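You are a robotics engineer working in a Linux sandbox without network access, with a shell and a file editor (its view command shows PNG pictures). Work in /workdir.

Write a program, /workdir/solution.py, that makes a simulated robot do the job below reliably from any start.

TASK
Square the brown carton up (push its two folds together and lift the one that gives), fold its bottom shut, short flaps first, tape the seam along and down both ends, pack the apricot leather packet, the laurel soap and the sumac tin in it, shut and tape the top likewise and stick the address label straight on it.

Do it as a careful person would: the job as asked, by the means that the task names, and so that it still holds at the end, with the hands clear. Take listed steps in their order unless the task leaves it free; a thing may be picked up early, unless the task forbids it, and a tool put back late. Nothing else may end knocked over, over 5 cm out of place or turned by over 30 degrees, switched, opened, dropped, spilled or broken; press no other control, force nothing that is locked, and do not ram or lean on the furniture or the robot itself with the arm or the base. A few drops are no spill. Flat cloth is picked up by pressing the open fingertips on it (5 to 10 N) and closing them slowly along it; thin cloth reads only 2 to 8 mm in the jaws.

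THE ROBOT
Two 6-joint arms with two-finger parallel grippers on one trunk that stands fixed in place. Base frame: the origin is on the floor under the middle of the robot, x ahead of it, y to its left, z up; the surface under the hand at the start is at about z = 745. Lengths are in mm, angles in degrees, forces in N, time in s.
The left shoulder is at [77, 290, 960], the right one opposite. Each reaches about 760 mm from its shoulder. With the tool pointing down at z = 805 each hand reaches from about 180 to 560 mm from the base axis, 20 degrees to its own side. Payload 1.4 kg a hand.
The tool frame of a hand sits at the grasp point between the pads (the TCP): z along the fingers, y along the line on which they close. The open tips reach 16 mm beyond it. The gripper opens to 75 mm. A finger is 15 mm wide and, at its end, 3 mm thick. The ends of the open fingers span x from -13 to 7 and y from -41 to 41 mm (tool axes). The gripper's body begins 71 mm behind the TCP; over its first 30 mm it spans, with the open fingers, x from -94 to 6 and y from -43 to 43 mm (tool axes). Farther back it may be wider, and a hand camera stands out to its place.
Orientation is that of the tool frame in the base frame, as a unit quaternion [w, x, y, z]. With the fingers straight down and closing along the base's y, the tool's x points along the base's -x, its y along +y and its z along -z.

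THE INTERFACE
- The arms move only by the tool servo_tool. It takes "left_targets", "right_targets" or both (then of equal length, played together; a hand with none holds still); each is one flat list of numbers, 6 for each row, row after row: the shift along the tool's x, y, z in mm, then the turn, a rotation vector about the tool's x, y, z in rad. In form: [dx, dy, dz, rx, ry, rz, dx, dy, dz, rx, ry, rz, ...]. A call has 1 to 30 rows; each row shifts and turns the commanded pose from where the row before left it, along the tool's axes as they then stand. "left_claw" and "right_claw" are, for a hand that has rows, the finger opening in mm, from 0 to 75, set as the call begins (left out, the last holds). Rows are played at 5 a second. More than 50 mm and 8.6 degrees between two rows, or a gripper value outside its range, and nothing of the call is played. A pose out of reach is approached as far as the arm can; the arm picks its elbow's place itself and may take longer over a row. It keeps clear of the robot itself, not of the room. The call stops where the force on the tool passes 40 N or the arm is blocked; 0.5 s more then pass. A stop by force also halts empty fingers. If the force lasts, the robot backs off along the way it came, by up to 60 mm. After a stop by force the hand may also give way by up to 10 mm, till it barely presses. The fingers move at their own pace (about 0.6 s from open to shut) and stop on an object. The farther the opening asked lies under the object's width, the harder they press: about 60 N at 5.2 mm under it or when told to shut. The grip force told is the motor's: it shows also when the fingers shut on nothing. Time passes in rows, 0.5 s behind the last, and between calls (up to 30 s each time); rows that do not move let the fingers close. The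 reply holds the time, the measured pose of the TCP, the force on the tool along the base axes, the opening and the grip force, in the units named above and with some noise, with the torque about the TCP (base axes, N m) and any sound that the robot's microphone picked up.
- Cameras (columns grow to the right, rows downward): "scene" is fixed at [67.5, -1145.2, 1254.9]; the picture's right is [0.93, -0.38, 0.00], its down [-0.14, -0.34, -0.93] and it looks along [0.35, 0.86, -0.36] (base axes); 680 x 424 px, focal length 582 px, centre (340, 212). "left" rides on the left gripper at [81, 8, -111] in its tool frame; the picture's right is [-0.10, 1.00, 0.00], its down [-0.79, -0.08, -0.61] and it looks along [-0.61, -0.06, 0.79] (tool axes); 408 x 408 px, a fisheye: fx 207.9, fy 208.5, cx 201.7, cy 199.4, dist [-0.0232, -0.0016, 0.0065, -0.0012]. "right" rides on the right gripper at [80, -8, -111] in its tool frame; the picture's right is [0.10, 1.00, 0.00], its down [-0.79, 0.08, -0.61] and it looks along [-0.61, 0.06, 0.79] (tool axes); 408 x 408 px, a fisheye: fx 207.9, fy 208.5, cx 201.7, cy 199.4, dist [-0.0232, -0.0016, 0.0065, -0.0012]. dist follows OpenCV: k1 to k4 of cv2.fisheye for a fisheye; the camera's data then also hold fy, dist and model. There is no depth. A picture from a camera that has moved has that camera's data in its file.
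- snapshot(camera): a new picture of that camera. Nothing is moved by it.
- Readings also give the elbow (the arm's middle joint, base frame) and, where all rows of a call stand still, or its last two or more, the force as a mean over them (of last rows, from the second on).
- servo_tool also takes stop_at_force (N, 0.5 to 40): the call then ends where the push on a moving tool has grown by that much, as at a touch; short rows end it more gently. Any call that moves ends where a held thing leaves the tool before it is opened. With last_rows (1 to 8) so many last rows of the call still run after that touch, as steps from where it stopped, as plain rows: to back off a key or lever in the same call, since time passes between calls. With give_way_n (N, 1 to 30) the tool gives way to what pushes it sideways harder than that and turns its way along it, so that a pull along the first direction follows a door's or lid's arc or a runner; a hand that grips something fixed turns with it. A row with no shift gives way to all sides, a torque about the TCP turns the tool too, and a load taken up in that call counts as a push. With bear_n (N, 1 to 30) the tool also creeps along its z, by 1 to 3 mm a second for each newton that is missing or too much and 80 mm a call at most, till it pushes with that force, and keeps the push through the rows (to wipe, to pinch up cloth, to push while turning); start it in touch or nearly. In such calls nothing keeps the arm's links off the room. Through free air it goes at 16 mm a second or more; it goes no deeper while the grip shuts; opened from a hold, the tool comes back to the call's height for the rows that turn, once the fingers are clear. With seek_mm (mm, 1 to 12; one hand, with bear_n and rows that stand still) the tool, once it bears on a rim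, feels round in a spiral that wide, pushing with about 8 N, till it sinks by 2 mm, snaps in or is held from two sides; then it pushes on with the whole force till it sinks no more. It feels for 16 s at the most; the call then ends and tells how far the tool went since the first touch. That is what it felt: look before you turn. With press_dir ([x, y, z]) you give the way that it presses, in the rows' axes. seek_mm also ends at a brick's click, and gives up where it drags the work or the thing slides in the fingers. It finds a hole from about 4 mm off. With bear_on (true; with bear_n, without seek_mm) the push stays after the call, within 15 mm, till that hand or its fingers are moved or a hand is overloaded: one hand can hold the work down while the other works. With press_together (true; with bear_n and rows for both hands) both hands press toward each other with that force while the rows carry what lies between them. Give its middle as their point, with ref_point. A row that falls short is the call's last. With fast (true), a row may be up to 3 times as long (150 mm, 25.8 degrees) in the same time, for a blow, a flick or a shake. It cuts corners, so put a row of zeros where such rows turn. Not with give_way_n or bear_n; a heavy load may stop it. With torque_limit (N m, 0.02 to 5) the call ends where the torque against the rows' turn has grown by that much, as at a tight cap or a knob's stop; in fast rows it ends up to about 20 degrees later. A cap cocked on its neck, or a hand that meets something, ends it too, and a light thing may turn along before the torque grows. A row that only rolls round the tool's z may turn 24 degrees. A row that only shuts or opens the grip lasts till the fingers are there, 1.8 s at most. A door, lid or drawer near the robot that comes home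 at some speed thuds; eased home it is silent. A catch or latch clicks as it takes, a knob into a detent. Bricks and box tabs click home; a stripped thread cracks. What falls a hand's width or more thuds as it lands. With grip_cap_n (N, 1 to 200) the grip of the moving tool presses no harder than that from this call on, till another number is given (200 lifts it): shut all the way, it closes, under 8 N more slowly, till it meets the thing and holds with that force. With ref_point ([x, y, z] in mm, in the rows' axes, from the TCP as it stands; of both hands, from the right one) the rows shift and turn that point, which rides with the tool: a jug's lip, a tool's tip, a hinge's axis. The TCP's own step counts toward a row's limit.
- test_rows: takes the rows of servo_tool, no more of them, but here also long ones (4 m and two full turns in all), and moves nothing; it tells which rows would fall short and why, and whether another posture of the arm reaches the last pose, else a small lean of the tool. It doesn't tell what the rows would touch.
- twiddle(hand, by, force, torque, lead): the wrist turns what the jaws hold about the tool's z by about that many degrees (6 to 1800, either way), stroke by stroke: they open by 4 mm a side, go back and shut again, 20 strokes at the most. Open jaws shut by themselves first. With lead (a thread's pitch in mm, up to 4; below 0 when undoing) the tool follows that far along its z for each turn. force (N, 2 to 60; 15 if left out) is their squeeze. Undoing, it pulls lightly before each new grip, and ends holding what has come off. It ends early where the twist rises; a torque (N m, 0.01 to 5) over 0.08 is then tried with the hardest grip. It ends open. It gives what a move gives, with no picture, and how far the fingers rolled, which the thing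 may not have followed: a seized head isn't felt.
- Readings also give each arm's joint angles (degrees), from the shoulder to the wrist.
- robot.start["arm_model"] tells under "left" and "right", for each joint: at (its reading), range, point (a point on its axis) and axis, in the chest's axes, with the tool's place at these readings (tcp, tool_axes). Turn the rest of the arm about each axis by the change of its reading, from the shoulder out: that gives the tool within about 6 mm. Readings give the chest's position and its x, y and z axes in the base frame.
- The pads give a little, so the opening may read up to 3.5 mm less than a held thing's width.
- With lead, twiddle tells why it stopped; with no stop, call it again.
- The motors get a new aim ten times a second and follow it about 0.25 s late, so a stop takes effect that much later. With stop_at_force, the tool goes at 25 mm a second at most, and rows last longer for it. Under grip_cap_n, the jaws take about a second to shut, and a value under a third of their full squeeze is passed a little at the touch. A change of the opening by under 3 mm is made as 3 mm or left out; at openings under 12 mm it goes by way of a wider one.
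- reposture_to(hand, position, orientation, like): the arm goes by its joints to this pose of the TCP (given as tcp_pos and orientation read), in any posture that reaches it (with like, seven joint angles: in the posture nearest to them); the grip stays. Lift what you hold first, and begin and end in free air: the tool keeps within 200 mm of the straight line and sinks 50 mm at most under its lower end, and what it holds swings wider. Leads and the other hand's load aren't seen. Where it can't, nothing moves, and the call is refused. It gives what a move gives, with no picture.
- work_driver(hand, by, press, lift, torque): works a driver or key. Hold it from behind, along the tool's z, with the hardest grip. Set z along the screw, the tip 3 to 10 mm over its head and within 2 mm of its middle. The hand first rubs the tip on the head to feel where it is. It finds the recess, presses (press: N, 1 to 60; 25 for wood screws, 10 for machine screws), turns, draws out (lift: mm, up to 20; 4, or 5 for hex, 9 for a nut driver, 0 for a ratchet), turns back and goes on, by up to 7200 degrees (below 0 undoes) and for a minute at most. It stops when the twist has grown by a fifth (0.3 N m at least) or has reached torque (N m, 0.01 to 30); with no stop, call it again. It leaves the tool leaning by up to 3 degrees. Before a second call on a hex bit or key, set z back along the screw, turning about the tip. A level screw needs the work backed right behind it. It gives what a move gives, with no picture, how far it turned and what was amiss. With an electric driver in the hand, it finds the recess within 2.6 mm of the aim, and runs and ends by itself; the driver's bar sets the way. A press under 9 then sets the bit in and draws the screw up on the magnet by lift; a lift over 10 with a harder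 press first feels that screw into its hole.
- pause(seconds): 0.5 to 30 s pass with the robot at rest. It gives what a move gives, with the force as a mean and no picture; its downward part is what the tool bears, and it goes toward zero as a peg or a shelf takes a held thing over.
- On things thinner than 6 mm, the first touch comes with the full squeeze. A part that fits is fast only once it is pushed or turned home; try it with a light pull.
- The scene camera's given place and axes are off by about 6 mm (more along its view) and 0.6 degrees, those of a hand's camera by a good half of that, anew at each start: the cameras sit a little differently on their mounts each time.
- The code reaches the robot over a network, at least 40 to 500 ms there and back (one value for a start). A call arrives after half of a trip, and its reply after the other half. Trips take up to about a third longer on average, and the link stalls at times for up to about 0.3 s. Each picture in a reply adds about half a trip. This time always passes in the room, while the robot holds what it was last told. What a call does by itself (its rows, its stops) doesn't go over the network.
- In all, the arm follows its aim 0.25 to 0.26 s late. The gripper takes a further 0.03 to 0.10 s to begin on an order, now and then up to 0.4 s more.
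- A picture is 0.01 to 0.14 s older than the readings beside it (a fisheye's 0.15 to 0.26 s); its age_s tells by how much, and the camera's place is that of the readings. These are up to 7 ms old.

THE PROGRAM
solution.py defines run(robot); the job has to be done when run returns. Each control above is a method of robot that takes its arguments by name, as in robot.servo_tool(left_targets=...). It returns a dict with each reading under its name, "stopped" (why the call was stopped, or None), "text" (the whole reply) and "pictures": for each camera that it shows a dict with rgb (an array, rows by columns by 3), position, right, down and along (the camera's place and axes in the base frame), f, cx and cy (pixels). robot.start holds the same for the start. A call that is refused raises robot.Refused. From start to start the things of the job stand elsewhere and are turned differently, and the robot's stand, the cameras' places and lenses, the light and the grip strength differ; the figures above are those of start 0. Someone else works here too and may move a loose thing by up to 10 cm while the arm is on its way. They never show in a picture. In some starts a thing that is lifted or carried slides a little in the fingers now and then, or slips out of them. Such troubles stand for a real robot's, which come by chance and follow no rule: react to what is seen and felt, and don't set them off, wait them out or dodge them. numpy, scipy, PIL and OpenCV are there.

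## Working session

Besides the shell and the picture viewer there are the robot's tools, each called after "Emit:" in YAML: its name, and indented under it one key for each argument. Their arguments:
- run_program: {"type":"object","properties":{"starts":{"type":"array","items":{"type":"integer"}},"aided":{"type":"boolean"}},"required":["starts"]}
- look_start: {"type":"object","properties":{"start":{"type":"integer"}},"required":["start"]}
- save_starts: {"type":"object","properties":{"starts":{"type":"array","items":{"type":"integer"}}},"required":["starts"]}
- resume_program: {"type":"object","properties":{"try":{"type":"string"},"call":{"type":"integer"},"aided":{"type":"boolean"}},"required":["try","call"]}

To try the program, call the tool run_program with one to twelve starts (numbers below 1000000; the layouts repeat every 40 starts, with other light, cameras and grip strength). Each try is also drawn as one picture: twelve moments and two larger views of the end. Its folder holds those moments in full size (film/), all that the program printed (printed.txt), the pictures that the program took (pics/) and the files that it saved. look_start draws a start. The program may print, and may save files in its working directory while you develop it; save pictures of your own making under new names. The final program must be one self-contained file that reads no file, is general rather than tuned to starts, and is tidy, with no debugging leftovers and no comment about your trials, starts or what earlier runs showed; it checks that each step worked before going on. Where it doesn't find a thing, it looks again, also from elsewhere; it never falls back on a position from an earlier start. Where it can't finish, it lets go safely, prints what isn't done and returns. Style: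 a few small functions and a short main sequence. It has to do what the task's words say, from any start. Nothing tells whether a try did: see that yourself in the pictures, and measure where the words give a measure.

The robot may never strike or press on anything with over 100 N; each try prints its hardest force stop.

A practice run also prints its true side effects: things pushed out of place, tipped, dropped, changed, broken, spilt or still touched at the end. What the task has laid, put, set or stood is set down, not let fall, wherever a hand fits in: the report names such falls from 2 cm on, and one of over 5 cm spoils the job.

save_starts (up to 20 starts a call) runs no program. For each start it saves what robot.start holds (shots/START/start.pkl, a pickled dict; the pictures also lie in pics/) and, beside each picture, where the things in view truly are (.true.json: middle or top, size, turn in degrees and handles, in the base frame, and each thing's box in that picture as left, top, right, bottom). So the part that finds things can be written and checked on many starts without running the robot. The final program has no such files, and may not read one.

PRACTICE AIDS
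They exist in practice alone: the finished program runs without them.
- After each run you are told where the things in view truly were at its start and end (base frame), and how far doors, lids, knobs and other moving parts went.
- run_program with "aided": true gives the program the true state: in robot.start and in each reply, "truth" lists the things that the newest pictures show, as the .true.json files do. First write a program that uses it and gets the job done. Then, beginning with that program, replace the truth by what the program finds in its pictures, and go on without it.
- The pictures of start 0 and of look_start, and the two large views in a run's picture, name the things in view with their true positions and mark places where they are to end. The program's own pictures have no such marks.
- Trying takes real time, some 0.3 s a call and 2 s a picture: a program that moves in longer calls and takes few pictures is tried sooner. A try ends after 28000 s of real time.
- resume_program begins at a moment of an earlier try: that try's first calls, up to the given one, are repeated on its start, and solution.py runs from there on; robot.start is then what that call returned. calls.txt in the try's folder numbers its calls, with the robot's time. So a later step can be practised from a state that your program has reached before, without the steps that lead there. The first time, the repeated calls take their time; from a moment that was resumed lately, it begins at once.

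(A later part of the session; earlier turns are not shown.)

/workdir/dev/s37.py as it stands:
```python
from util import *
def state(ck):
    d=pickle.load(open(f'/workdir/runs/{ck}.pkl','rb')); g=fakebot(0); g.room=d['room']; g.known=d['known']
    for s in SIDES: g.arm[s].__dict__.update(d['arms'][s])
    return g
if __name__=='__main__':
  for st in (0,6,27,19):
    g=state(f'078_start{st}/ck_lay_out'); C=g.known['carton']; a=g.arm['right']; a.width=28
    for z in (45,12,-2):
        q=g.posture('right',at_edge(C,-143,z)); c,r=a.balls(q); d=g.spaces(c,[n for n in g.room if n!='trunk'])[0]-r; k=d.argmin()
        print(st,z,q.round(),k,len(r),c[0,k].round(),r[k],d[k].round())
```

```bash
cd /workdir; cat src/a_core.py
```

```text
"""Erects a flat carton, tapes its bottom, packs it, tapes its top and labels it."""
import contextlib
import functools
import itertools
import re

import cv2
import numpy as np
from scipy.optimize import least_squares
from scipy.spatial.transform import Rotation

SIDES = ("left", "right")
TABLE = 745.0
UP = np.array([0.0, 0.0, 1.0])
DOWN = np.diag([-1.0, 1.0, -1.0])
REST = [-12, 5, 95, 62, 90, 0]


class Trouble(Exception):
    """A step did not work."""


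class Dropped(Trouble):
    """What a hand held has slipped out of it."""


# ---------------------------------------------------------------- geometry

def unit(v):
    v = np.asarray(v, float)
    return v / np.linalg.norm(v)


def turn(axis, degrees):
    return cv2.Rodrigues(unit(axis) * np.radians(degrees))[0]


def rx(degrees):
    return turn([1, 0, 0], degrees)


def ry(degrees):
    return turn([0, 1, 0], degrees)


def rz(degrees):
    return turn([0, 0, 1], degrees)


def pose(p=(0, 0, 0), R=np.eye(3)):
    T = np.eye(4)
    T[:3, :3], T[:3, 3] = R, p
    return T


def inv(T):
    return pose(-T[:3, :3].T @ T[:3, 3], T[:3, :3].T)


def at(T, points):
    return np.asarray(points, float) @ T[:3, :3].T + T[:3, 3]


def shifted(T, by):
    return pose(T[:3, 3] + by, T[:3, :3])


def rotvec(R):
    return Rotation.from_matrix(R).as_rotvec()


def nudged(T, x):
    """T turned by x[:3] (degrees) and shifted by x[3:], both in its own axes."""
    return T @ pose(x[3:6], cv2.Rodrigues(np.radians(x[:3]))[0])


def blend(A, B, s):
    spin = cv2.Rodrigues(s * rotvec(A[:3, :3].T @ B[:3, :3]))[0]
    return pose(A[:3, 3] + s * (B[:3, 3] - A[:3, 3]), A[:3, :3] @ spin)


def gap(A, B):
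    """Distance (mm) and angle (degrees) between two poses."""
    return np.linalg.norm(A[:3, 3] - B[:3, 3]), np.degrees(np.linalg.norm(rotvec(A[:3, :3].T @ B[:3, :3])))


def axes(z, x):
    """The rotation with this z axis, and its x axis as near to x as can be."""
    z = unit(z)
    x = unit(np.asarray(x, float) - z * np.dot(z, x))
    return np.column_stack([x, np.cross(z, x), z])


def heading(v):
    return np.degrees(np.arctan2(v[1], v[0]))


def wrap(degrees, period=360):
    return (degrees + period / 2) % period - period / 2


def block(T, *size):
    """An obstacle: the pose of its middle and its half sizes."""
    return T, np.array(size) / 2


def hand(bearing, tilt, roll=0):
    """A hand that points down, is rolled, and is then tilted to point toward the bearing."""
    return rz(bearing) @ ry(-tilt) @ rz(roll) @ DOWN


def tilt_for(side, p):
    """How far a hand has to be tilted to reach a place near the table with some ease."""
    return np.interp(np.linalg.norm(p[:2] - [60, 300 if side == "left" else -300]), [440, 620], [5, 38])


def tip(p, R, x=-1.0, y=0.0):
    """The pose of a hand whose fingertips are at p."""
    return pose(np.asarray(p, float) - R @ [x, y, 16], R)


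def back(T, distance):
    return T @ pose([0, 0, -distance])


def other(side):
    return SIDES[side == "left"]


# ---------------------------------------------------------------- arms

class Arm:
    """Kinematics of one arm, with the difference between its motors and its links."""

    JOINTS = [0, 1, 3, 4, 5, 6]
    FLEX = np.array([0, 0.055, 0.055, 0.27, 0.44, 0])  # degrees per N m
    PLAY = np.array([0, 0, 0, 0.09, 0.08, 0])
    LAG = np.array([0.12, 0.04, 0.02, 0.02, 0.04, 0.05])  # of the links behind the motors
    GIVE = np.degrees(1 / np.array([80, 80, 80, 10, 10, 10]))  # of the motors, in degrees per N m
    DRAG = np.array([0.12, 0.4, 0.25, 0.25, 0.25, 0.18])  # by how many degrees friction holds each joint back
    FINGER = [(-1, 0, 10, 6), (-6, 1, -4, 10), (-10, 2, -22, 13), (-30, 3, -24, 11), (-15, 8, -46, 18),
              (-50, 4, -46, 15)]

    def __init__(self, start, side):
        model = start["arm_model"][side]
        self.side = side
        self.zero, self.range, self.point, self.axis = (
            np.array(model[key], float)[self.JOINTS] for key in ("at", "range", "point", "axis"))
        self.axis /= np.linalg.norm(self.axis, axis=1, keepdims=True)
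        self.twist = np.zeros((6, 4, 4))
        self.twist[:, :3, :3] = np.cross(np.eye(3), self.axis[:, None])
        self.twist[:, :3, 3] = np.cross(self.point, self.axis)
        self.tool = pose(model["tcp"], axes(model["tool_axes"][2], model["tool_axes"][0]))
        self.chest = pose(start["chest position"], axes(start["chest axes"][2], start["chest axes"][0]))
        self.offset = np.zeros(6)
        self.mount = np.zeros(6)
        self.rise = 0.0
        self.tint = np.zeros(3)
        self.carry()
        self.reread(start)

    def carry(self, thing=None, weight=0.0, centre=(0, 0, 0), contact=(0, 0, 0), load=()):
        """Tells what the hand holds: its weight, and in the tool's axes its centre, pushing point and spheres."""
        self.thing, self.weight, self.centre, self.contact, self.load = thing, weight, centre, contact, list(load)

    def chain(self, q):
        """The tool's pose, and a point and the direction of every joint's axis; q may hold many postures."""
        angles = np.radians(q - self.zero)[..., None, None]
        links = np.eye(4) + np.sin(angles) * self.twist + (1 - np.cos(angles)) * (self.twist @ self.twist)
        frames = [self.chest @ links[..., 0, :, :]]
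        for i in range(1, 6):
            frames.append(frames[-1] @ links[..., i, :, :])
        frames = np.stack(frames, -3)
        points = (frames[..., :3, :3] @ self.point[..., None])[..., 0] + frames[..., :3, 3]
        return frames[..., 5, :, :] @ self.tool, points, (frames[..., :3, :3] @ self.axis[..., None])[..., 0]

    def balls(self, q):
        """Centres and radii of spheres that cover the hand, what it holds and the arm."""
        F, p, dirs = self.chain(np.atleast_2d(q))
        hand = [(81, 8 if self.side == "left" else -8, -111, 23), (20, 0, -118, 10), (45, 0, -116, 10)]
        hand += [(-44, 0, z, 32) for z in (-100, -130, -166)]
        hand += [(x, y, -72, 24) for x in (-18, -45, -73) for y in (-21, 21)]
        hand += [(x, k * (self.width / 2 + y), z, r) for k in (-1, 1) for x, y, z, r in self.FINGER]
        hand = np.array(hand + self.load)
        centres = [hand[:, :3] @ F[:, :3, :3].transpose(0, 2, 1) + F[:, None, :3, 3], p[:, 4:5] + 10 * dirs[:, 4:5],
                   np.linspace(p[:, 3], p[:, 2], 7, axis=1), np.linspace(p[:, 2], p[:, 1], 6, axis=1)[:, :4]]
        return np.concatenate(centres, 1), np.r_[hand[:, 3], 36, 38, [35] * 6, [43] * 4]

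    def hull(self, q):
        """Like balls, with the corners and motor housings that the servo keeps clear of the other arm."""
        (F, p, dirs), (centres, radii) = self.chain(np.atleast_2d(q)), self.balls(q)
        corners = np.array(list(itertools.product((-10, -85), (-35, 35), (-61, -97))))
        bow = np.cross(p[:, 3] - p[:, 2], dirs[:, 2]) / 4.5
        more = [corners @ F[:, :3, :3].transpose(0, 2, 1) + F[:, None, :3, 3], p[:, 3:4], (p[:, 3:4] + p[:, 4:5]) / 2,
                p[:, 4:5] + [[-28], [30]] * dirs[:, 4:5], np.linspace(p[:, 3], p[:, 2] + bow, 6, axis=1)[:, 1:],
                p[:, 2:3] + [[-20], [20]] * dirs[:, 2:3]]
        return np.concatenate([centres, *more], 1), np.r_[radii, [10] * 8, 54, 42, 43, 43, [47] * 5, 50, 50]

    def fk(self, q):
        return self.chain(q)[0]

    def limits(self):
        return (self.range + self.offset[:, None] + [2.5, -2.5]).T

    def ik(self, T, q):
        """Joint angles for the pose, starting from q, and by how much they miss it."""
        low, high = self.limits()
        for _ in range(40):
            F, points, dirs = self.chain(q)
            miss = np.r_[T[:3, 3] - F[:3, 3], 200 * cv2.Rodrigues(T[:3, :3] @ F[:3, :3].T)[0].ravel()]
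            if np.linalg.norm(miss) < 0.1:
                break
            J = np.vstack([np.cross(dirs, F[:3, 3] - points).T, 200 * dirs.T])
            step = np.degrees(np.linalg.solve(J.T @ J + 20 * np.eye(6), J.T @ miss))
            q, before = np.clip(q + step * min(1, 25 / np.abs(step).max()), low, high), q
            if np.abs(q - before).max() < 0.003:
                break
        return q, np.linalg.norm(miss)

    def reach(self, T):
        """Like ik, from the present posture or else from one of some usual ones."""
        best = self.ik(T, self.q)
        for roll in (0.0, 90.0, -90.0):
            if best[1] > 3:
                best = min(best, self.ik(T, np.array([20, 10, 90, 50, 90, roll])), key=lambda pair: pair[1])
        return best

    def sag(self, q):
        """How far the links bend under their own weight, in degrees at each joint."""
        F, p, dirs = self.chain(q)
        centres = np.array([(p[1] + p[2]) / 2, (p[2] + p[3]) / 2, p[4], p[5], at(F, [-44, 0, -100])])
        weights = np.outer([1.5, 1.0, 0.45, 0.4, 0.6], -9.81e-3 * UP)
        torque = np.array([np.cross(centres[max(j - 1, 0):] - p[j], weights[max(j - 1, 0):]).sum(0) @ dirs[j]
                           for j in range(6)])
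        return self.FLEX * torque + self.PLAY * np.tanh(torque / 0.08)

    def read(self, reply):
        w, x, y, z = reply[self.side + "_orientation"]
        self.told = pose(reply[self.side + "_tcp_pos"] + self.rise * UP, Rotation.from_quat([x, y, z, w]).as_matrix())
        self.motors = np.array(reply[self.side + "_joint angles"], float)[self.JOINTS]
        self.force = np.array(reply.get(self.side + "_mean force", reply[self.side + "_wrist_force"]), float)
        self.width = reply[self.side + "_grip_width"]

    def reread(self, reply):
        """Takes the measured pose as the commanded one, as the robot does after a stop."""
        self.read(reply)
        self.sent, self.aim, self.push, self.sense = self.told, self.motors, np.zeros(3), np.zeros(6)
        self.rebase()

    def lift(self, by):
        """Raises the frame in which true poses are told."""
        self.rise += by
        self.chest, self.told, self.sent = (shifted(T, by * UP) for T in (self.chest, self.told, self.sent))
        self.rebase()

    def rebase(self):
        self.q = self.links() + self.offset
        self.goal = self.true()

    def strain(self):
        """The torque that each motor gives beyond the arm's own weight and friction."""
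        return (self.aim - self.motors - self.sense * self.DRAG) / self.GIVE

    def links(self):
        return self.motors + self.sag(self.motors) - self.FLEX * self.strain() - self.LAG * self.sense

    def true(self):
        """Where the tool really is."""
        return self.fk(self.links() + self.offset) @ inv(self.fk(self.motors)) @ self.told

    def felt(self):
        """The force that the hand exerts, from how far its motors lag."""
        F, points, dirs = self.chain(self.links() + self.offset)
        torque = self.strain() - np.cross(dirs, at(F, self.centre) - points) @ (self.weight * UP) / 1000
        trust = self.GIVE / self.DRAG
        levers = np.cross(dirs, at(F, self.contact) - points) / 1000
        return np.linalg.lstsq(levers * trust[:, None], torque * trust, rcond=None)[0]

    def bearing(self, p):
        """The direction in which a place lies from this arm's shoulder."""
        return heading(np.asarray(p)[:2] - self.point[0, :2])

    def aim_for(self, row):
        """The motors' aim for a row: the links' angles, the tool's push and the way each joint is turning."""
        q, push, sense = np.split(row, [6, 9])
        F, points, dirs = self.chain(q)
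        torque = sum(np.cross(dirs, at(F, point) - points) @ force / 1000
                     for point, force in ((self.contact, push), (self.centre, self.weight * UP)))
        return q - self.offset - self.sag(q) + torque * (self.GIVE + self.FLEX) + sense * (self.DRAG + self.LAG)

    def order(self, row):
        return self.fk(self.aim_for(row))

    def row(self):
        return np.r_[self.q, self.push, self.sense]


class Robot:
    """Moves the hands through true poses."""

    def __init__(self, robot):
        self.robot = robot
        self.arm = {side: Arm(robot.start, side) for side in SIDES}
        self.reply = robot.start
        self.known, self.heard, self.tries = {"maybe": []}, "", 0
        self.room = {"table": [block(pose([600, 0, TABLE - 100]), 1000, 2000, 200)],
                     "trunk": [block(pose([0, 0, 785]), 330, 1000, 200)]}

    def spaces(self, points, without=()):
        """The distance of each point from the nearest thing in the room."""
        T, half = map(np.array, zip(*[b for name, parts in self.room.items() if name not in without for b in parts]))
        out = np.abs((points.reshape(-1, 3) - T[:, None, :3, 3]) @ T[:, :3, :3]) - half[:, None]
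        apart = np.linalg.norm(np.maximum(out, 0), axis=-1) + np.minimum(out.max(-1), 0)
        return apart.min(0).reshape(points.shape[:-1])

    def apart(self, side, q):
        """For each posture, the least room between this arm and the other."""
        (centres, radii), arm = self.arm[side].hull(q), self.arm[other(side)]
        others, widths = arm.hull(arm.q)
        return (np.linalg.norm(centres[:, :, None] - others[0], axis=-1) - radii[:, None] - widths).min((1, 2)) - 5

    def clearance(self, side, q, without=()):
        """For each posture, the least room between this arm and the things or the other arm."""
        centres, radii = self.arm[side].balls(q)
        room = (self.spaces(centres, without) - radii).min(1)
        return room if other(side) in without else np.minimum(room, self.apart(side, q))

    def ease(self, side, poses, without=()):
        """How well the hand gets through the poses: its least room in mm, less where joints near their limits."""
        arm, rows = self.arm[side], []
        for T in poses:
            q, miss = arm.ik(T, rows[-1]) if rows else arm.reach(T)
            if miss > 3:
                return -40 - miss
            rows.append(q)
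        low, high = arm.limits()
        low[2] = 14
        return min(self.clearance(side, np.array(rows), without).min(), 3 * np.minimum(rows - low, high - rows).min())

    def choose(self, side, ways, without=(), enough=20, least=0):
        """The first of the ways (lists of poses) that has room enough, else the one with the most."""
        best = (least, None)
        for way in ways:
            best = max(best, (self.ease(side, way, without), way), key=lambda pair: pair[0])
            if best[0] >= enough:
                break
        if best[1] is None:
            raise Trouble(f"the {side} hand has no room to work")
        return best[1]

    def route(self, side, end, margin):
        """Postures that lead the arm to the end posture, clear of everything."""
        arm, rng = self.arm[side], np.random.default_rng(0)
        s = np.linspace(0, 1, 41)
        ends = self.clearance(side, np.array([arm.q, end])) - 1
        need = np.minimum(margin, np.minimum(ends[0] + 60 * s, ends[1] + 60 * (1 - s)))
        waves = np.sin(np.outer(s, [1, 2, 3]) * np.pi)
        best, bends, (low, high) = (np.inf, None, None), np.zeros((3, 6)), arm.limits()
        low[1:3] = np.min([[-22, 30], arm.q[1:3], end[1:3]], axis=0)
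        spare = np.minimum(3 * waves[:, :1], 1) * (3 + arm.weight * np.array([0, 0, 0, 2, 2, 1]))
        for n in range(1500):
            trial = bends + min(n, 1) * rng.normal(0, rng.choice([2, 6, 16]), (3, 6)) / [[1], [2], [3]]
            way = np.clip(np.linspace(arm.q, end, 41) + waves @ trial, low + spare, high - spare)
            lack = np.maximum(need - self.clearance(side, way), 0)
            cost = lack.sum() + 0.3 * np.linalg.norm(np.diff(way, axis=0), axis=1).sum()
            if cost < best[0]:
                best, bends = (cost, lack.max(), way), trial
            if best[1] < 1 or best[1] < 5 and n > 200:
                break
        if best[1] > margin / 2:
            raise Trouble(f"the {side} hand finds no free way to {arm.fk(end)[:3, 3].round()}")
        count = int(np.abs(np.diff(best[2], axis=0)).max() * 40 / 7) + 2
        return [np.array([np.interp(t, s, joint) for joint in best[2].T]) for t in np.linspace(0, 1, count)[1:]]

    def go(self, side, to, claw=None, hold=0):
        """Brings one hand through free air to a pose or a posture."""
        if claw is not None and abs(claw - self.arm[side].width) > 3:
            self.grip(side, claw, 3)
        for margin in (22, 30, 38):
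            way = self.route(side, self.posture(side, to), margin)
            if self.play({side: way + way[-1:] * hold}, {}):
                return self.resync(side)
        raise Trouble(f"the {side} hand was stopped on its way")

    def resync(self, side):
        """Rows are relative, and what the servo clips off one is lost; this names the hand's pose outright."""
        arm = self.arm[side]
        if gap(arm.true(), arm.goal)[0] > 4.5 + 2 * arm.weight:
            x, y, z, w = Rotation.from_matrix(arm.sent[:3, :3]).as_quat()
            with contextlib.suppress(self.robot.Refused):
                arm.read(self.robot.reposture_to(hand=side, position=(arm.sent[:3, 3] - arm.rise * UP).tolist(),
                                                 orientation=[w, x, y, z], like=np.insert(arm.aim, 2, 0).tolist()))

    def meet(self, left, right, claws=(None, None)):
        """Brings both hands to their poses, one after the other; the right one makes way first if it has to."""
        if self.apart("left", np.linspace(self.arm["left"].q, self.posture("left", left), 9)[1:]).min() < 30:
            self.go("right", REST)
        self.go("left", left, claws[0])
        self.go("right", right, claws[1])

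    def move(self, left=None, right=None, speed=150, spin=38, hold=0, **options):
        """Moves along straight lines through the poses; tells whether it got to the end."""
        ways = {s: w if isinstance(w, list) else [w] for s, w in zip(SIDES, (left, right)) if w is not None}
        now = {s: self.arm[s].goal for s in ways}
        rows = {s: [] for s in ways}
        for i in range(max(map(len, ways.values()))):
            to = {s: w[min(i, len(w) - 1)] for s, w in ways.items()}
            n = int(np.ceil(max(5 * max(np.divide(gap(now[s], to[s]), (speed, spin))) for s in ways) - 0.01)) or 1
            for s in ways:
                rows[s] += [blend(now[s], to[s], (k + 1) / n) for k in range(n)]
            now = to
        slack = 80 if "stop_at_force" in options else 12
        return self.play({s: self.solve(s, r + r[-1:] * hold, slack) for s, r in rows.items()}, options)

    def solve(self, side, poses, slack):
        arm, rows = self.arm[side], []
        q = arm.q
        for T in poses:
            q, miss = arm.ik(T, q)
            if miss > slack:
                raise Trouble(f"the {side} hand cannot reach {T[:3, 3].round()}")
            rows.append(q)
        return rows

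    def swing(self, left=None, right=None, hold=0, **options):
        """Moves through free air by the joints, to poses or to joint angles."""
        ends = {s: self.posture(s, w) for s, w in zip(SIDES, (left, right)) if w is not None}
        n = int(max(np.abs(q - self.arm[s].q).max() for s, q in ends.items()) / 8) + 1
        return self.play({s: list(np.linspace(self.arm[s].q, q, n + 1)[1:]) + [q] * hold for s, q in ends.items()},
                         options)

    def posture(self, side, T):
        q, miss = self.arm[side].reach(T) if np.ndim(T) == 2 else (np.array(T, float), 0)
        if miss > 3:
            raise Trouble(f"the {side} hand cannot reach {T[:3, 3].round()}")
        return q

    def play(self, rows, options):
        """Sends rows of joint angles, split into steps and calls that the servo accepts."""
        steps = {s: [] for s in rows}
        last = {s: (self.arm[s].row(), self.arm[s].sent) for s in rows}
        for s, angles in rows.items():
            arm = self.arm[s]
            pushes = np.linspace(arm.push, options.pop(s + "_push", arm.push), len(angles) + 1)
            senses = [arm.sense]
            for step in np.diff([arm.q, *angles], axis=0):
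                senses.append(np.clip(senses[-1] + step / 0.12, -1, 1))
            rows[s] = np.hstack([angles, pushes[1:], senses[1:]])
        for row in zip(*rows.values()):
            ends = {s: (r, self.arm[s].order(r)) for s, r in zip(rows, row)}
            n = int(max(max(np.divide(gap(last[s][1], ends[s][1]), (46, 8))) for s in rows)) + 1
            for s in rows:
                between = np.linspace(last[s][0], ends[s][0], n + 1)[1:-1]
                steps[s] += [(r, self.arm[s].order(r)) for r in between] + [ends[s]]
            last = ends
        count = len(next(iter(steps.values())))
        return all(self.send({s: steps[s][first:first + 30] for s in rows}, options) for first in range(0, count, 30))

    def send(self, steps, options):
        call = dict(options)
        for side, part in steps.items():
            poses = [self.arm[side].sent] + [T for _, T in part]
            call[side + "_targets"] = [float(v) for A, B in zip(poses, poses[1:]) for D in [inv(A) @ B]
                                       for v in (*D[:3, 3], *rotvec(D[:3, :3]))]
        self.reply = reply = self.robot.servo_tool(**call)
        self.heard += " ".join(re.findall(r"heard:.*", reply["text"]))
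        short = re.findall(r"(\w+) hand out of reach[^\n]*?\(row (\d+):[^\n]*?short by ([\d.]+) mm", reply["text"])
        for side, arm in self.arm.items():
            arm.read(reply)
            if reply["stopped"]:
                arm.reread(reply)
            elif side in steps:
                k = int(short[0][1]) - 1 if short else len(steps[side]) - 1
                before = steps[side][k - 1] if k else (arm.row(), arm.sent)
                row, T = steps[side][k]
                lost = sum(float(mm) for hand, _, mm in short if hand == side) / (gap(before[1], T)[0] + 1e-6)
                row, arm.sent = row + min(lost, 1) * (before[0] - row), blend(T, before[1], min(lost, 1))
                arm.q, arm.push, arm.sense = np.split(row, [6, 9])
                arm.goal, arm.aim = arm.fk(arm.q), arm.aim_for(row)
        for side in re.findall(r"(left|right) hand\): the held thing left", reply["stopped"] or ""):
            self.arm[side].carry()
            raise Dropped(f"what the {side} hand held has slipped out")
        if reply["stopped"] and "stop_at_force" not in options:
            raise Trouble("a hand has met something")
        return not (reply["stopped"] or short)

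    def grip(self, side, width, rows=4, **options):
        self.move(**{side: self.arm[side].goal, side + "_claw": float(width)}, hold=rows - 1, **options)
        return self.arm[side].width

    def settle(self, side, T, within=1.5):
        """Moves to the pose in free air and makes up for the joints' friction."""
        arm = self.arm[side]
        self.move(**{side: T})
        for _ in range(2):
            off, tilt = gap(arm.true(), T)
            if off > within or tilt > 1:
                self.move(**{side: arm.goal @ inv(arm.true()) @ T})

    def look(self, name):
        picture = self.robot.snapshot(camera=name)["pictures"][name]
        return View(picture, self.arm.get(name), self.arm.values())


# ---------------------------------------------------------------- cameras

class View:
    """A picture with its camera; a hand's camera follows the arm's calibration."""

    def __init__(self, picture, arm, arms):
        self.rgb = np.ascontiguousarray(picture["rgb"])
        self.f = np.array([picture["f"], picture.get("fy", picture["f"])])
        self.c = np.array([picture["cx"], picture["cy"]])
        self.k = np.r_[picture["dist"][::-1], 1] if picture.get("model") == "fisheye" else None
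        self.T = pose(picture["position"], axes(picture["along"], picture["right"]))
        self.arm, self.balls = arm, [a.balls(a.links() + a.offset) for a in arms if a is not arm]
        self.covered = []
        if arm:
            self.q, self.opening = arm.links(), arm.width
            self.on_tool = inv(arm.fk(arm.motors)) @ shifted(self.T, arm.rise * UP)
            self.place()

    def place(self):
        self.hand = self.arm.fk(self.q + self.arm.offset)
        self.T = nudged(self.hand @ self.on_tool, self.arm.mount)

    def pixels(self, points):
        X = (np.asarray(points, float) - self.T[:3, 3]) @ self.T[:3, :3]
        if self.k is None:
            return X[..., :2] / np.maximum(X[..., 2:], 1e-3) * self.f + self.c
        r = np.linalg.norm(X[..., :2], axis=-1, keepdims=True) + 1e-9
        angle = np.minimum(np.arctan2(r, X[..., 2:]), 1.5)
        return X[..., :2] / r * angle * np.polyval(self.k, angle ** 2) * self.f + self.c

    def bearings(self, uv):
        """Unit rays in the camera's own axes."""
        m = (np.asarray(uv, float) - self.c) / self.f
        r = np.linalg.norm(m, axis=-1, keepdims=True) + 1e-9
        angle = np.arctan(r) if self.k is None else r
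        for _ in range(0 if self.k is None else 5):
            angle = r / np.polyval(self.k, angle ** 2)
        return np.concatenate([m / r * np.sin(angle), np.cos(angle)], -1)

    def on_level(self, uv, z):
        ray = self.bearings(uv) @ self.T[:3, :3].T
        return self.T[:3, 3] + ray * (z - self.T[2, 3]) / np.minimum(ray[..., 2:], -1e-3)

    def clear(self):
        """1 where the picture shows the room rather than the hand or the lens's rim."""
        mask = cv2.fillPoly(np.ones(self.rgb.shape[:2], np.uint8), self.covered, 0)
        for centres, radii in self.balls:
            far = np.linalg.norm(centres[0] - self.T[:3, 3], axis=1)
            for uv, r in zip(self.pixels(centres[0]), 1.1 * self.f[0] * radii / far):
                cv2.circle(mask, np.clip(uv, -999, 1999).astype(int).tolist(), int(r) + 1, 0, -1)
        if self.arm:
            rows, cols = np.indices(mask.shape)
            mask[np.hypot(cols - self.c[0], rows - self.c[1]) > 212] = 0
            y = self.opening / 2
            parts = [[(x, s * w, z) for x, z, thick in ((9, 18, 6), (-15, 18, 6), (10, -66, 34), (-96, -66, 30))
                      for w in (y - 3, y + thick)] for s in (-1, 1)]
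            parts.append([(x, w, z) for x in (12, -96) for w in (-48, 48) for z in (-60, -100)])
            parts.append([(x, w, z) for x in (-6, -80) for w in (-34, 34) for z in (-90, -200)])
            for corners in map(np.array, parts):
                cloud = np.linspace(corners[:, None], corners[None], 5).reshape(-1, 3)
                cv2.fillConvexPoly(mask, cv2.convexHull(self.pixels(at(self.hand, cloud)).astype(np.int32)), 0)
        return mask


# ---------------------------------------------------------------- calibration

def matched_rays(views):
    """Features seen in two views: the views' indices and the ray in each."""
    sift, found = cv2.SIFT_create(contrastThreshold=0.012, enable_precise_upscale=True), []
    for view in views:
        mask = cv2.erode(view.clear(), np.ones((9, 9), np.uint8))
        keys, d = sift.detectAndCompute(cv2.cvtColor(view.rgb, cv2.COLOR_RGB2GRAY), mask)
        small = np.array([key.size < 9 for key in keys])
        found.append((view.bearings([key.pt for key in keys])[small], np.sqrt(d / d.sum(1, keepdims=True))[small]))
    out = []
    for i, (a, da) in enumerate(found):
        for j, (b, db) in enumerate(found[:i]):
            dist = np.sqrt(np.maximum(2 - 2 * da @ db.T, 0))
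            k, two = dist.argmin(1), np.partition(dist, 1, axis=1)[:, :2]
            normal = np.cross(unit(views[j].T[:3, 3] - views[i].T[:3, 3]), a @ views[i].T[:3, :3].T)
            good = (two[:, 0] < 0.75 * two[:, 1]) & (dist.argmin(0)[k] == np.arange(len(k)))
            good &= np.abs((normal * (b[k] @ views[j].T[:3, :3].T)).sum(1)) < 0.25
            out += [(i, j, a[m], b[k[m]]) for m in np.flatnonzero(good)]
    return [np.array(column) for column in zip(*out)]


def calibrate(arms, views):
    """Fits the joints' offsets and the cameras' mounts so that the views agree with each other."""
    i, j, a, b = matched_rays(views)
    spread = np.tile([0.6, 0.3, 0.4, 1.5, 1.5, 4, 0.3, 0.3, 0.3, 3, 3, 6], 2)

    def misfit(x):
        for arm, values in zip(arms, (x * spread).reshape(2, 2, 6)):
            arm.offset, arm.mount = values
        for view in views:
            view.place()
        T = np.array([view.T for view in views])
        ra, rb = np.einsum("nij,nj->ni", T[i, :3, :3], a), np.einsum("nij,nj->ni", T[j, :3, :3], b)
        na, nb = (np.cross(T[j, :3, 3] - T[i, :3, 3], r) for r in (ra, rb))
        return 208 * (na * rb).sum(1) / np.sqrt((na ** 2).sum(1) + (nb ** 2).sum(1))

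    x = np.zeros(24)
    for scale in (12, 6, 3, 2, 1, 1, 0.6, 0.6, 0.6):
        r = misfit(x)
        J = np.column_stack([(misfit(x + 1e-3 * e) - r) / 1e-3 for e in np.eye(24)])
        step = np.zeros(24)
        for _ in range(6):
            w = 1 / (1 + ((r + J @ step) / scale) ** 2) / (3 * scale) ** 2
            step = -np.linalg.solve(J.T * w @ J + np.eye(24), J.T * w @ r + x)
        x += step
    agreeing = np.count_nonzero(np.abs(misfit(x)) < 1)
    for arm in arms:
        arm.rebase()
    return agreeing
```

```bash
cd /workdir; cat dev/s42.py; cat src/e_carton.py; for s in 106 91 90 40 52 15 20 89 115 48; do echo == $s; grep -A1 " far l" runs/086_start$s/dev.txt | cut -c1-200; done
```

```text
from s37 import *
for st in (77,61):
    g=state(f'085_start{st}/ck_4_lift_wall'); C=g.known['carton']; k=g.known['corner']; print(C[:3,3],heading(C[:3,0]),k, 'before',state(f'085_start{st}/ck_3_hook_flap').known['carton'][:2,3])
    for up in (45,30,15,0):
        T=shifted(at_right_fold(C,k,10,14),up*UP); q,miss=g.arm['right'].reach(T); print(up,T[:3,3],q,round(miss,1))


# ---------------------------------------------------------------- the carton's shape

# The carton's frame lies in its middle: x along the long walls, z toward the end that is worked on.
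WALLS = ("far", "near", "left", "right")
BOARD = 3.6
SHUT = [90] * 4
FINGERS = np.array([(x, k * y, z) for z in np.linspace(16, -58, 16) for k in (-1, 1)
                    for thick in [np.interp(z, [-58, -30, -10, 16], [22, 15, 5, 3])]
                    for x, y in ((5, 0), (z - 22, 0), (5, thick), (z - 22, min(thick, 6)), (max(z - 22, -25), thick))])


def wall(B, name, corner=90.0):
    """A frame in the middle of a wall's inner face, with y outward; corner is the angle between the walls."""
    half = B @ pose(R=rz(180 * (name in ("near", "right"))))
    if name in ("left", "right"):
        return half @ pose(rz(corner) @ [75, 0, 0])
    return half @ pose([110, 0, 0], rz(corner - 180))


def flap(B, name, angle, corner=90.0, end=1):
    """A frame on a flap's outer face at its hinge, with y outward and z along the flap; 90 degrees is shut."""
    hinge = 55.5 if name in ("left", "right") else 52
    return wall(B, name, corner) @ pose(R=ry(90 - 90 * end)) @ pose([0, 0, hinge], rx(angle)) @ pose([0, BOARD, 0])


def panels(B, upper, lower, corner=90.0):
    """The four walls and the eight flaps, at these angles, as blocks."""
    sizes = (150, 150, 220, 220)
    parts = [block(wall(B, name, corner) @ pose([0, BOARD / 2, 0]), size + 4, BOARD, 111 if size > 200 else 104)
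             for name, size in zip(WALLS, sizes)]
    return parts + [block(flap(B, name, angle, corner, end) @ pose([0, -BOARD / 2, 37.5]), size - 6, BOARD, 75)
                    for end, angles in ((1, upper), (-1, lower)) for name, size, angle in zip(WALLS, sizes, angles)]


def faces(B, upper, lower, corner):
    """The carton as it looks: a taped end shows no seam between its long flaps, but the tape's edges."""
    parts = panels(B, upper, lower, corner)
    for k, end, angles in ((6, 1, upper), (10, -1, lower)):
        if list(angles) == SHUT:
            lid = B @ pose(R=ry(90 - 90 * end)) @ pose([0, 0, 55.5 + BOARD / 2])
            parts[k:k + 2] = block(lid, 214, 150, BOARD), block(lid, 226, 48, BOARD)
    return parts


def tube(C, corner):
    """The frame of a carton that lies on its front wall, whose frame is C."""
    return C @ pose([0, 0, BOARD], rx(90)) @ pose(rz(corner) @ [75, 0, 0])


def touching(F, R, radius, along=0.0, finger=0, opening=0.0):
    """The pose in which one finger (or both, when shut) rests on the flap F with its tip this far from the hinge."""
    points = (FINGERS[finger * FINGERS[:, 1] >= 0] - [-1, 0, 16]) @ (F[:3, :3].T @ R).T
    return tip(at(F, [along, -points[points[:, 2] + radius < 77, 1].min(), radius]), R, y=finger * opening / 2)
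== 106
323 far l [310. -92. 932.] e[-6. -3. -5.] a1 P[  2.5   1.3 -21.5] w74 r [509. -48. 925.] e[-0. -4. -4.] a1 P[-5.3 -0.6 -0. ] w22
     Bb90 Bt1 C[ 399 -158  876]y11t90 Fb90 e gun[ 504  -62 1072]y12t91
--
657 far l [349. -80. 858.] e[-11.   4.  -4.] a4 P[  5.3  -1.1 -27.9] w74 r [552. -34. 843.] e[-8.  2. -8.] a1 P[-5.6 -2.6  1.7] w22
     B92 Bt90 Ft53 R88 acket[ 441 -106  762]y-165t0 aflet[ 792 -147  878]y-95t0 e gun[549 -51 990]y17t92
--
723 far l [349. -83. 858.] e[-10.   2.  -4.] a3 P[  5.1  -1.  -27.6] w74 r [550. -32. 847.] e[-8.  2. -2.] a1 P[-4.8 -1.8  0.5] w22
     Bt90 C[ 453 -150  802]y-167t90 Ft52 L88 e gun[548 -50 994]y16t91
--
788 far l [348. -78. 856.] e[-12.   7.  -7.] a4 P[  4.9  -0.9 -26.9] w74 r [550. -35. 848.] e[-7.  0. -1.] a1 P[-5.3 -1.8  0.3] w22
     Lt95 e gun[547 -52 995]y19t92
--
854 far l [349. -80. 857.] e[-11.   5.  -5.] a4 P[  4.9  -0.8 -27.2] w74 r [551. -35. 848.] e[-7. -1. -1.] a1 P[-5.3 -1.5  0.2] w22
     Ft52 e gun[548 -52 996]y19t92
== 91
361 far l [ 309. -102.  935.] e[-3. -2. -2.] a1 P[  2.1   1.  -21.3] w74 r [506. -58. 929.] e[ 2. -6. -5.] a1 P[-5.3 -0.4  0.1] w22
     Bb91 Bt1 C[ 413 -153  876]y13t90 Fb90 e gun[ 513  -53 1078]y12t90
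--
749 far l [346. -85. 858.] e[-10.   3.  -4.] a4 P[  5.5  -1.3 -28.8] w74 r [546. -39. 846.] e[-8.  1. -9.] a1 P[-5.5 -2.5  1.5] w22
     B92 Bt90 C[ 466 -138  802]y-165t90 Ft53 L88 R88 acket[462 -94 762]y-163t0 e gun[558 -39 996]y18t91
--
815 far l [345. -82. 858.] e[-10.   5.  -4.] a4 P[  5.5  -1.4 -28.5] w74 r [546. -37. 847.] e[-6.  3. -8.] a1 P[-5.6 -2.5  1.5] w22
     C[ 465 -137  802]y-165t90 Ft52 acket[461 -94 762]y-163t0 e gun[557 -37 998]y17t91
--
881 far l [344. -79. 858.] e[-10.   6.  -4.] a4 P[  5.2  -1.3 -28. ] w74 r [548. -38. 850.] e[-5.  1. -5.] a1 P[-5.1 -1.6  0.4] w22
     Ft52 e gun[ 556  -38 1000]y17t91
--
944 far l [344. -79. 858.] e[-11.   6.  -4.] a4 P[  5.2  -1.2 -28. ] w74 r [545. -38. 849.] e[-5.  4. -5.] a1 P[-5.4 -2.4  1.2] w22
     C[ 464 -137  802]y-165t90 Ft53 e gun[555 -40 999]y17t91
== 90
305 far l [304. -99. 933.] e[-4. -2. -4.] a1 P[  2.    1.3 -20.8] w74 r [504. -57. 925.] e[ 0. -7. -7.] a1 P[-5.1 -0.1 -0.4] w22
     Bb90 Bt-0 C[ 408 -159  877]y12t90 Fb90 e gun[ 511  -57 1074]y11t90
--
654 far l [347. -78. 855.] e[-13.   5.  -6.] a4 P[  5.2  -1.1 -27.6] w74 r [550. -31. 846.] e[-5.  2. -7.] a1 P[-5.5 -2.1  1.2] w22
      soap[447 -30 764]y-74t0 B92 Bt90 C[ 466 -137  802]y-166t90 Ft52 R88 acket[449 -98 762]y14t0 e gun[559 -34 996]y15t90
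--
746 far l [346. -74. 856.] e[-11.   5.  -5.] a4 P[  5.1  -1.2 -27.4] w74 r [551. -32. 847.] e[-4. -1. -5.] a1 P[-5.4 -1.7  1. ] w22
     Ft51 e gun[559 -33 996]y15t91
--
813 far l [346. -75. 857.] e[-11.   4.  -5.] a4 P[  4.9  -1.  -27.1] w74 r [550. -32. 846.] e[-5. -1. -8.] a1 P[-5.  -1.3  0.6] w22
     e gun[559 -33 994]y16t91
--
878 far l [346. -75. 857.] e[-11.   4.  -5.] a3 P[  5.   -0.9 -27.2] w74 r [549. -32. 844.] e[-5.  0. -8.] a1 P[-5.3 -1.7  0.8] w22
     C[ 465 -137  802]y-166t90 Ft52 Rt96 e gun[559 -34 993]y14t90
== 40
343 far l [301. -72. 930.] e[-7. 14. -9.] a6 P[  4.2  -1.4 -26.9] w75 r [504. -35. 927.] e[-0. -0. -2.] a0 P[-5.2 -0.8 -0.4] w22
     Bb91 Bt7 C[ 405 -124  876]y14t90 Fb49 Ft-1 Lb102 Rb100 e gun[ 499  -26 1076]y12t89
--
409 far l [306. -63. 933.] e[-4. 15. -6.] a6 P[  4.   -1.6 -26.9] w75 r [501. -38. 926.] e[ 1. -5. -3.] a1 P[-5.4 -1.   0.3] w22
     B92 Bb83 Bt1 C[ 407 -134  876]y18t90 Fb90 L88 Lb92 R88 Rb99 e gun[ 497  -28 1074]y14t88
--
496 far l [309. -92. 935.] e[-0.  1. -3.] a1 P[  2.    0.7 -21.9] w74 r [502. -37. 929.] e[-0. -5. -2.] a1 P[-5.4 -1.1  0.3] w22
     B93 Bb91 Bt2 C[ 407 -134  876]y18t90 Fb90 Ft1 L87 Lb92 e gun[ 497  -26 1076]y16t89
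--
827 far l [351. -82. 859.] e[-6.  5. -5.] a4 P[  4.8  -1.  -27.9] w74 r [551. -35. 846.] e[-7.  2. -6.] a2 P[-4.8 -1.7  0.4] w22
     B92 Bt90 Ft52 R88 acket[444 -88 762]y-164t0 aflet[ 794 -104  878]y-88t0 e gun[551 -23 996]y20t91
--
893 far l [350. -80. 860.] e[-7.  7. -4.] a4 P[  4.9  -1.3 -27.8] w74 r [552. -36. 847.] e[-6.  2. -5.] a2 P[-4.9 -1.6 -0. ] w22
     C[ 459 -129  802]y-163t90 Ft52 acket[443 -87 762]y-164t0 e gun[551 -25 997]y19t91
--
958 far l [349. -77. 859.] e[-8.  8. -5.] a4 P[  4.6  -1.2 -27.2] w74 r [549. -35. 846.] e[-6.  2. -6.] a1 P[-5.2 -2.1  1. ] w22
     Ft51 e gun[549 -23 996]y19t91
--
1024 far l [350. -79. 860.] e[-7.  6. -4.] a4 P[  4.4  -1.  -26.7] w74 r [550. -35. 848.] e[-4.  1. -4.] a1 P[-5.1 -1.5  0.3] w22
     Ft51 e gun[ 548  -24 1002]y19t91
== 52
331 far l [308. -95. 935.] e[-6. -4. -4.] a2 P[  2.    1.9 -19.9] w74 r [507. -46. 924.] e[  1.  -7. -10.] a2 P[-5.7 -1.   1. ] w22
     Bb90 Bt1 C[ 416 -153  876]y12t90 Fb90 Ft1 e gun[ 518  -49 1074]y12t90
== 15
304 far l [318. -83. 936.] e[ 1.  1. -3.] a1 P[  2.1   0.4 -22.4] w74 r [513. -43. 928.] e[ 2. -6. -3.] a1 P[-5.1 -0.  -0.8] w22
     Bb90 Bt1 C[ 400 -131  877]y15t90 Fb90 e gun[ 500  -30 1076]y14t90
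--
631 far l [347. -76. 860.] e[-5.  4. -4.] a4 P[  5.5  -1.8 -29.4] w74 r [546. -33. 849.] e[-5.  2. -4.] a1 P[-5.3 -1.9  0.8] w22
     B92 Bt90 Ft50 L88 e gun[535 -22 997]y17t91
--
698 far l [345. -72. 860.] e[-6.  8. -4.] a5 P[  5.6  -1.9 -29.4] w74 r [546. -35. 850.] e[-1. -1. -3.] a0 P[-5.4 -1.6  0.2] w22
     Bt90 C[ 447 -128  802]y-161t90 Ft50 R88 Rt94 acket[426 -90 762]y-160t0 e gun[532 -23 999]y20t90
--
794 far l [352. -81. 860.] e[-6.  7. -4.] a4 P[  4.7  -1.5 -27.8] w74 r [554. -50. 849.] e[-4.  1. -3.] a1 P[-5.3 -1.2  0.4] w22
     Bt90 C[ 446 -135  802]y-168t90 Ft50 acket[429 -98 762]y-166t0 e gun[542 -38 998]y14t90
== 20
326 far l [311. -82. 932.] e[-4.  0. -6.] a1 P[  2.2   1.  -21.1] w74 r [508. -39. 925.] e[ 0. -5. -6.] a1 P[-5.4 -0.8  0.8] w22
     Bb90 Bt2 C[ 405 -141  877]y12t90 Fb90 e gun[ 509  -41 1074]y13t90
--
689 far l [351. -82. 857.] e[-11.   5.  -6.] a4 P[  5.3  -1.  -27.9] w74 r [555. -38. 847.] e[-5. -0. -4.] a1 P[-5.1 -1.3 -0.1] w22
     B92 Bt90 C[ 461 -143  802]y-166t90 Ft53 L88 acket[ 446 -104  762]y-166t0 e gun[556 -45 992]y19t92
--
753 far l [350. -80. 857.] e[-12.   5.  -6.] a4 P[  5.4  -1.2 -28.1] w74 r [556. -37. 846.] e[-3.  1. -4.] a0 P[-5.8 -1.9  0.7] w22
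     C[ 460 -143  802]y-166t90 Ft53 R88 Rt95 e gun[554 -44 994]y18t92
== 89
359 far l [311. -90. 936.] e[-1. -2. -2.] a0 P[  2.2   0.7 -22.2] w74 r [507. -43. 926.] e[ 0. -9. -6.] a2 P[-5.6 -0.4  0.5] w22
     Bb90 Bt2 C[ 397 -136  876]y13t90 Fb90 Ft-0 e gun[ 495  -31 1073]y14t91
--
687 far l [351. -82. 860.] e[-5.  2. -3.] a3 P[  4.6  -1.  -27.2] w75 r [548. -35. 851.] e[ 2. -3. -3.] a1 P[-5.9 -1.6  0.5] w22
     Bt91 Ft87 e gun[534 -26 999]y19t91
== 115
434 far l [312. -92. 933.] e[-3. -0. -5.] a1 P[  2.2   0.9 -21.7] w74 r [507. -58. 928.] e[-2. -7. -7.] a2 P[-4.9  0.3 -1. ] w22
     Bb90 C[ 410 -148  878]y13t90 Fb90 e gun[ 512  -52 1073]y12t90
--
768 far l [347. -72. 858.] e[-9.  6. -4.] a4 P[  5.6  -1.7 -28.6] w74 r [550. -33. 853.] e[-7.  1. -2.] a1 P[-4.9 -1.5  0.6] w22
     B92 Bt90 C[ 461 -129  802]y-166t90 Ft51 R88 e gun[ 554  -28 1001]y17t91
--
832 far l [347. -72. 857.] e[-9.  6. -6.] a4 P[  5.1  -1.4 -27.8] w74 r [548. -34. 849.] e[-7.  2. -6.] a1 P[-5.1 -1.7  0.7] w22
     Bt90 Ft51 L88 e gun[554 -29 996]y17t91
--
896 far l [356. -75. 860.] e[-1.  2. -4.] a1 P[  2.    0.7 -21.3] w74 r [547. -35. 855.] e[-2.  3. -2.] a1 P[-5.4 -1.9  0.8] w22
     Bt90 Ft91 e gun[ 550  -30 1004]y18t91
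== 48
360 far l [311. -92. 934.] e[-2.  0. -3.] a0 P[  1.7   1.1 -20.8] w74 r [506. -48. 926.] e[ 1. -7. -6.] a1 P[-5.3 -0.3 -0.2] w22
     Bb90 Bt1 C[ 395 -153  877]y12t90 Fb90 e gun[ 498  -56 1072]y10t89
--
685 far l [350. -82. 858.] e[-9.  4. -4.] a4 P[  5.4  -1.5 -28.3] w74 r [547. -39. 848.] e[-6.  2. -2.] a1 P[-5.1 -1.7  0.3] w22
     B92 Bt90 C[ 449 -147  802]y-167t90 Ft53 L88 R88 acket[ 438 -106  762]y14t0 e gun[544 -49 995]y17t91
--
794 far l [352. -81. 859.] e[-6.  4. -4.] a2 P[  3.9  -0.6 -25.2] w74 r [547. -38. 850.] e[-2.  1. -0.] a1 P[-5.4 -1.8  0.8] w22
     Bt90 Ft87 Rt95 e gun[541 -48 997]y15t90
```

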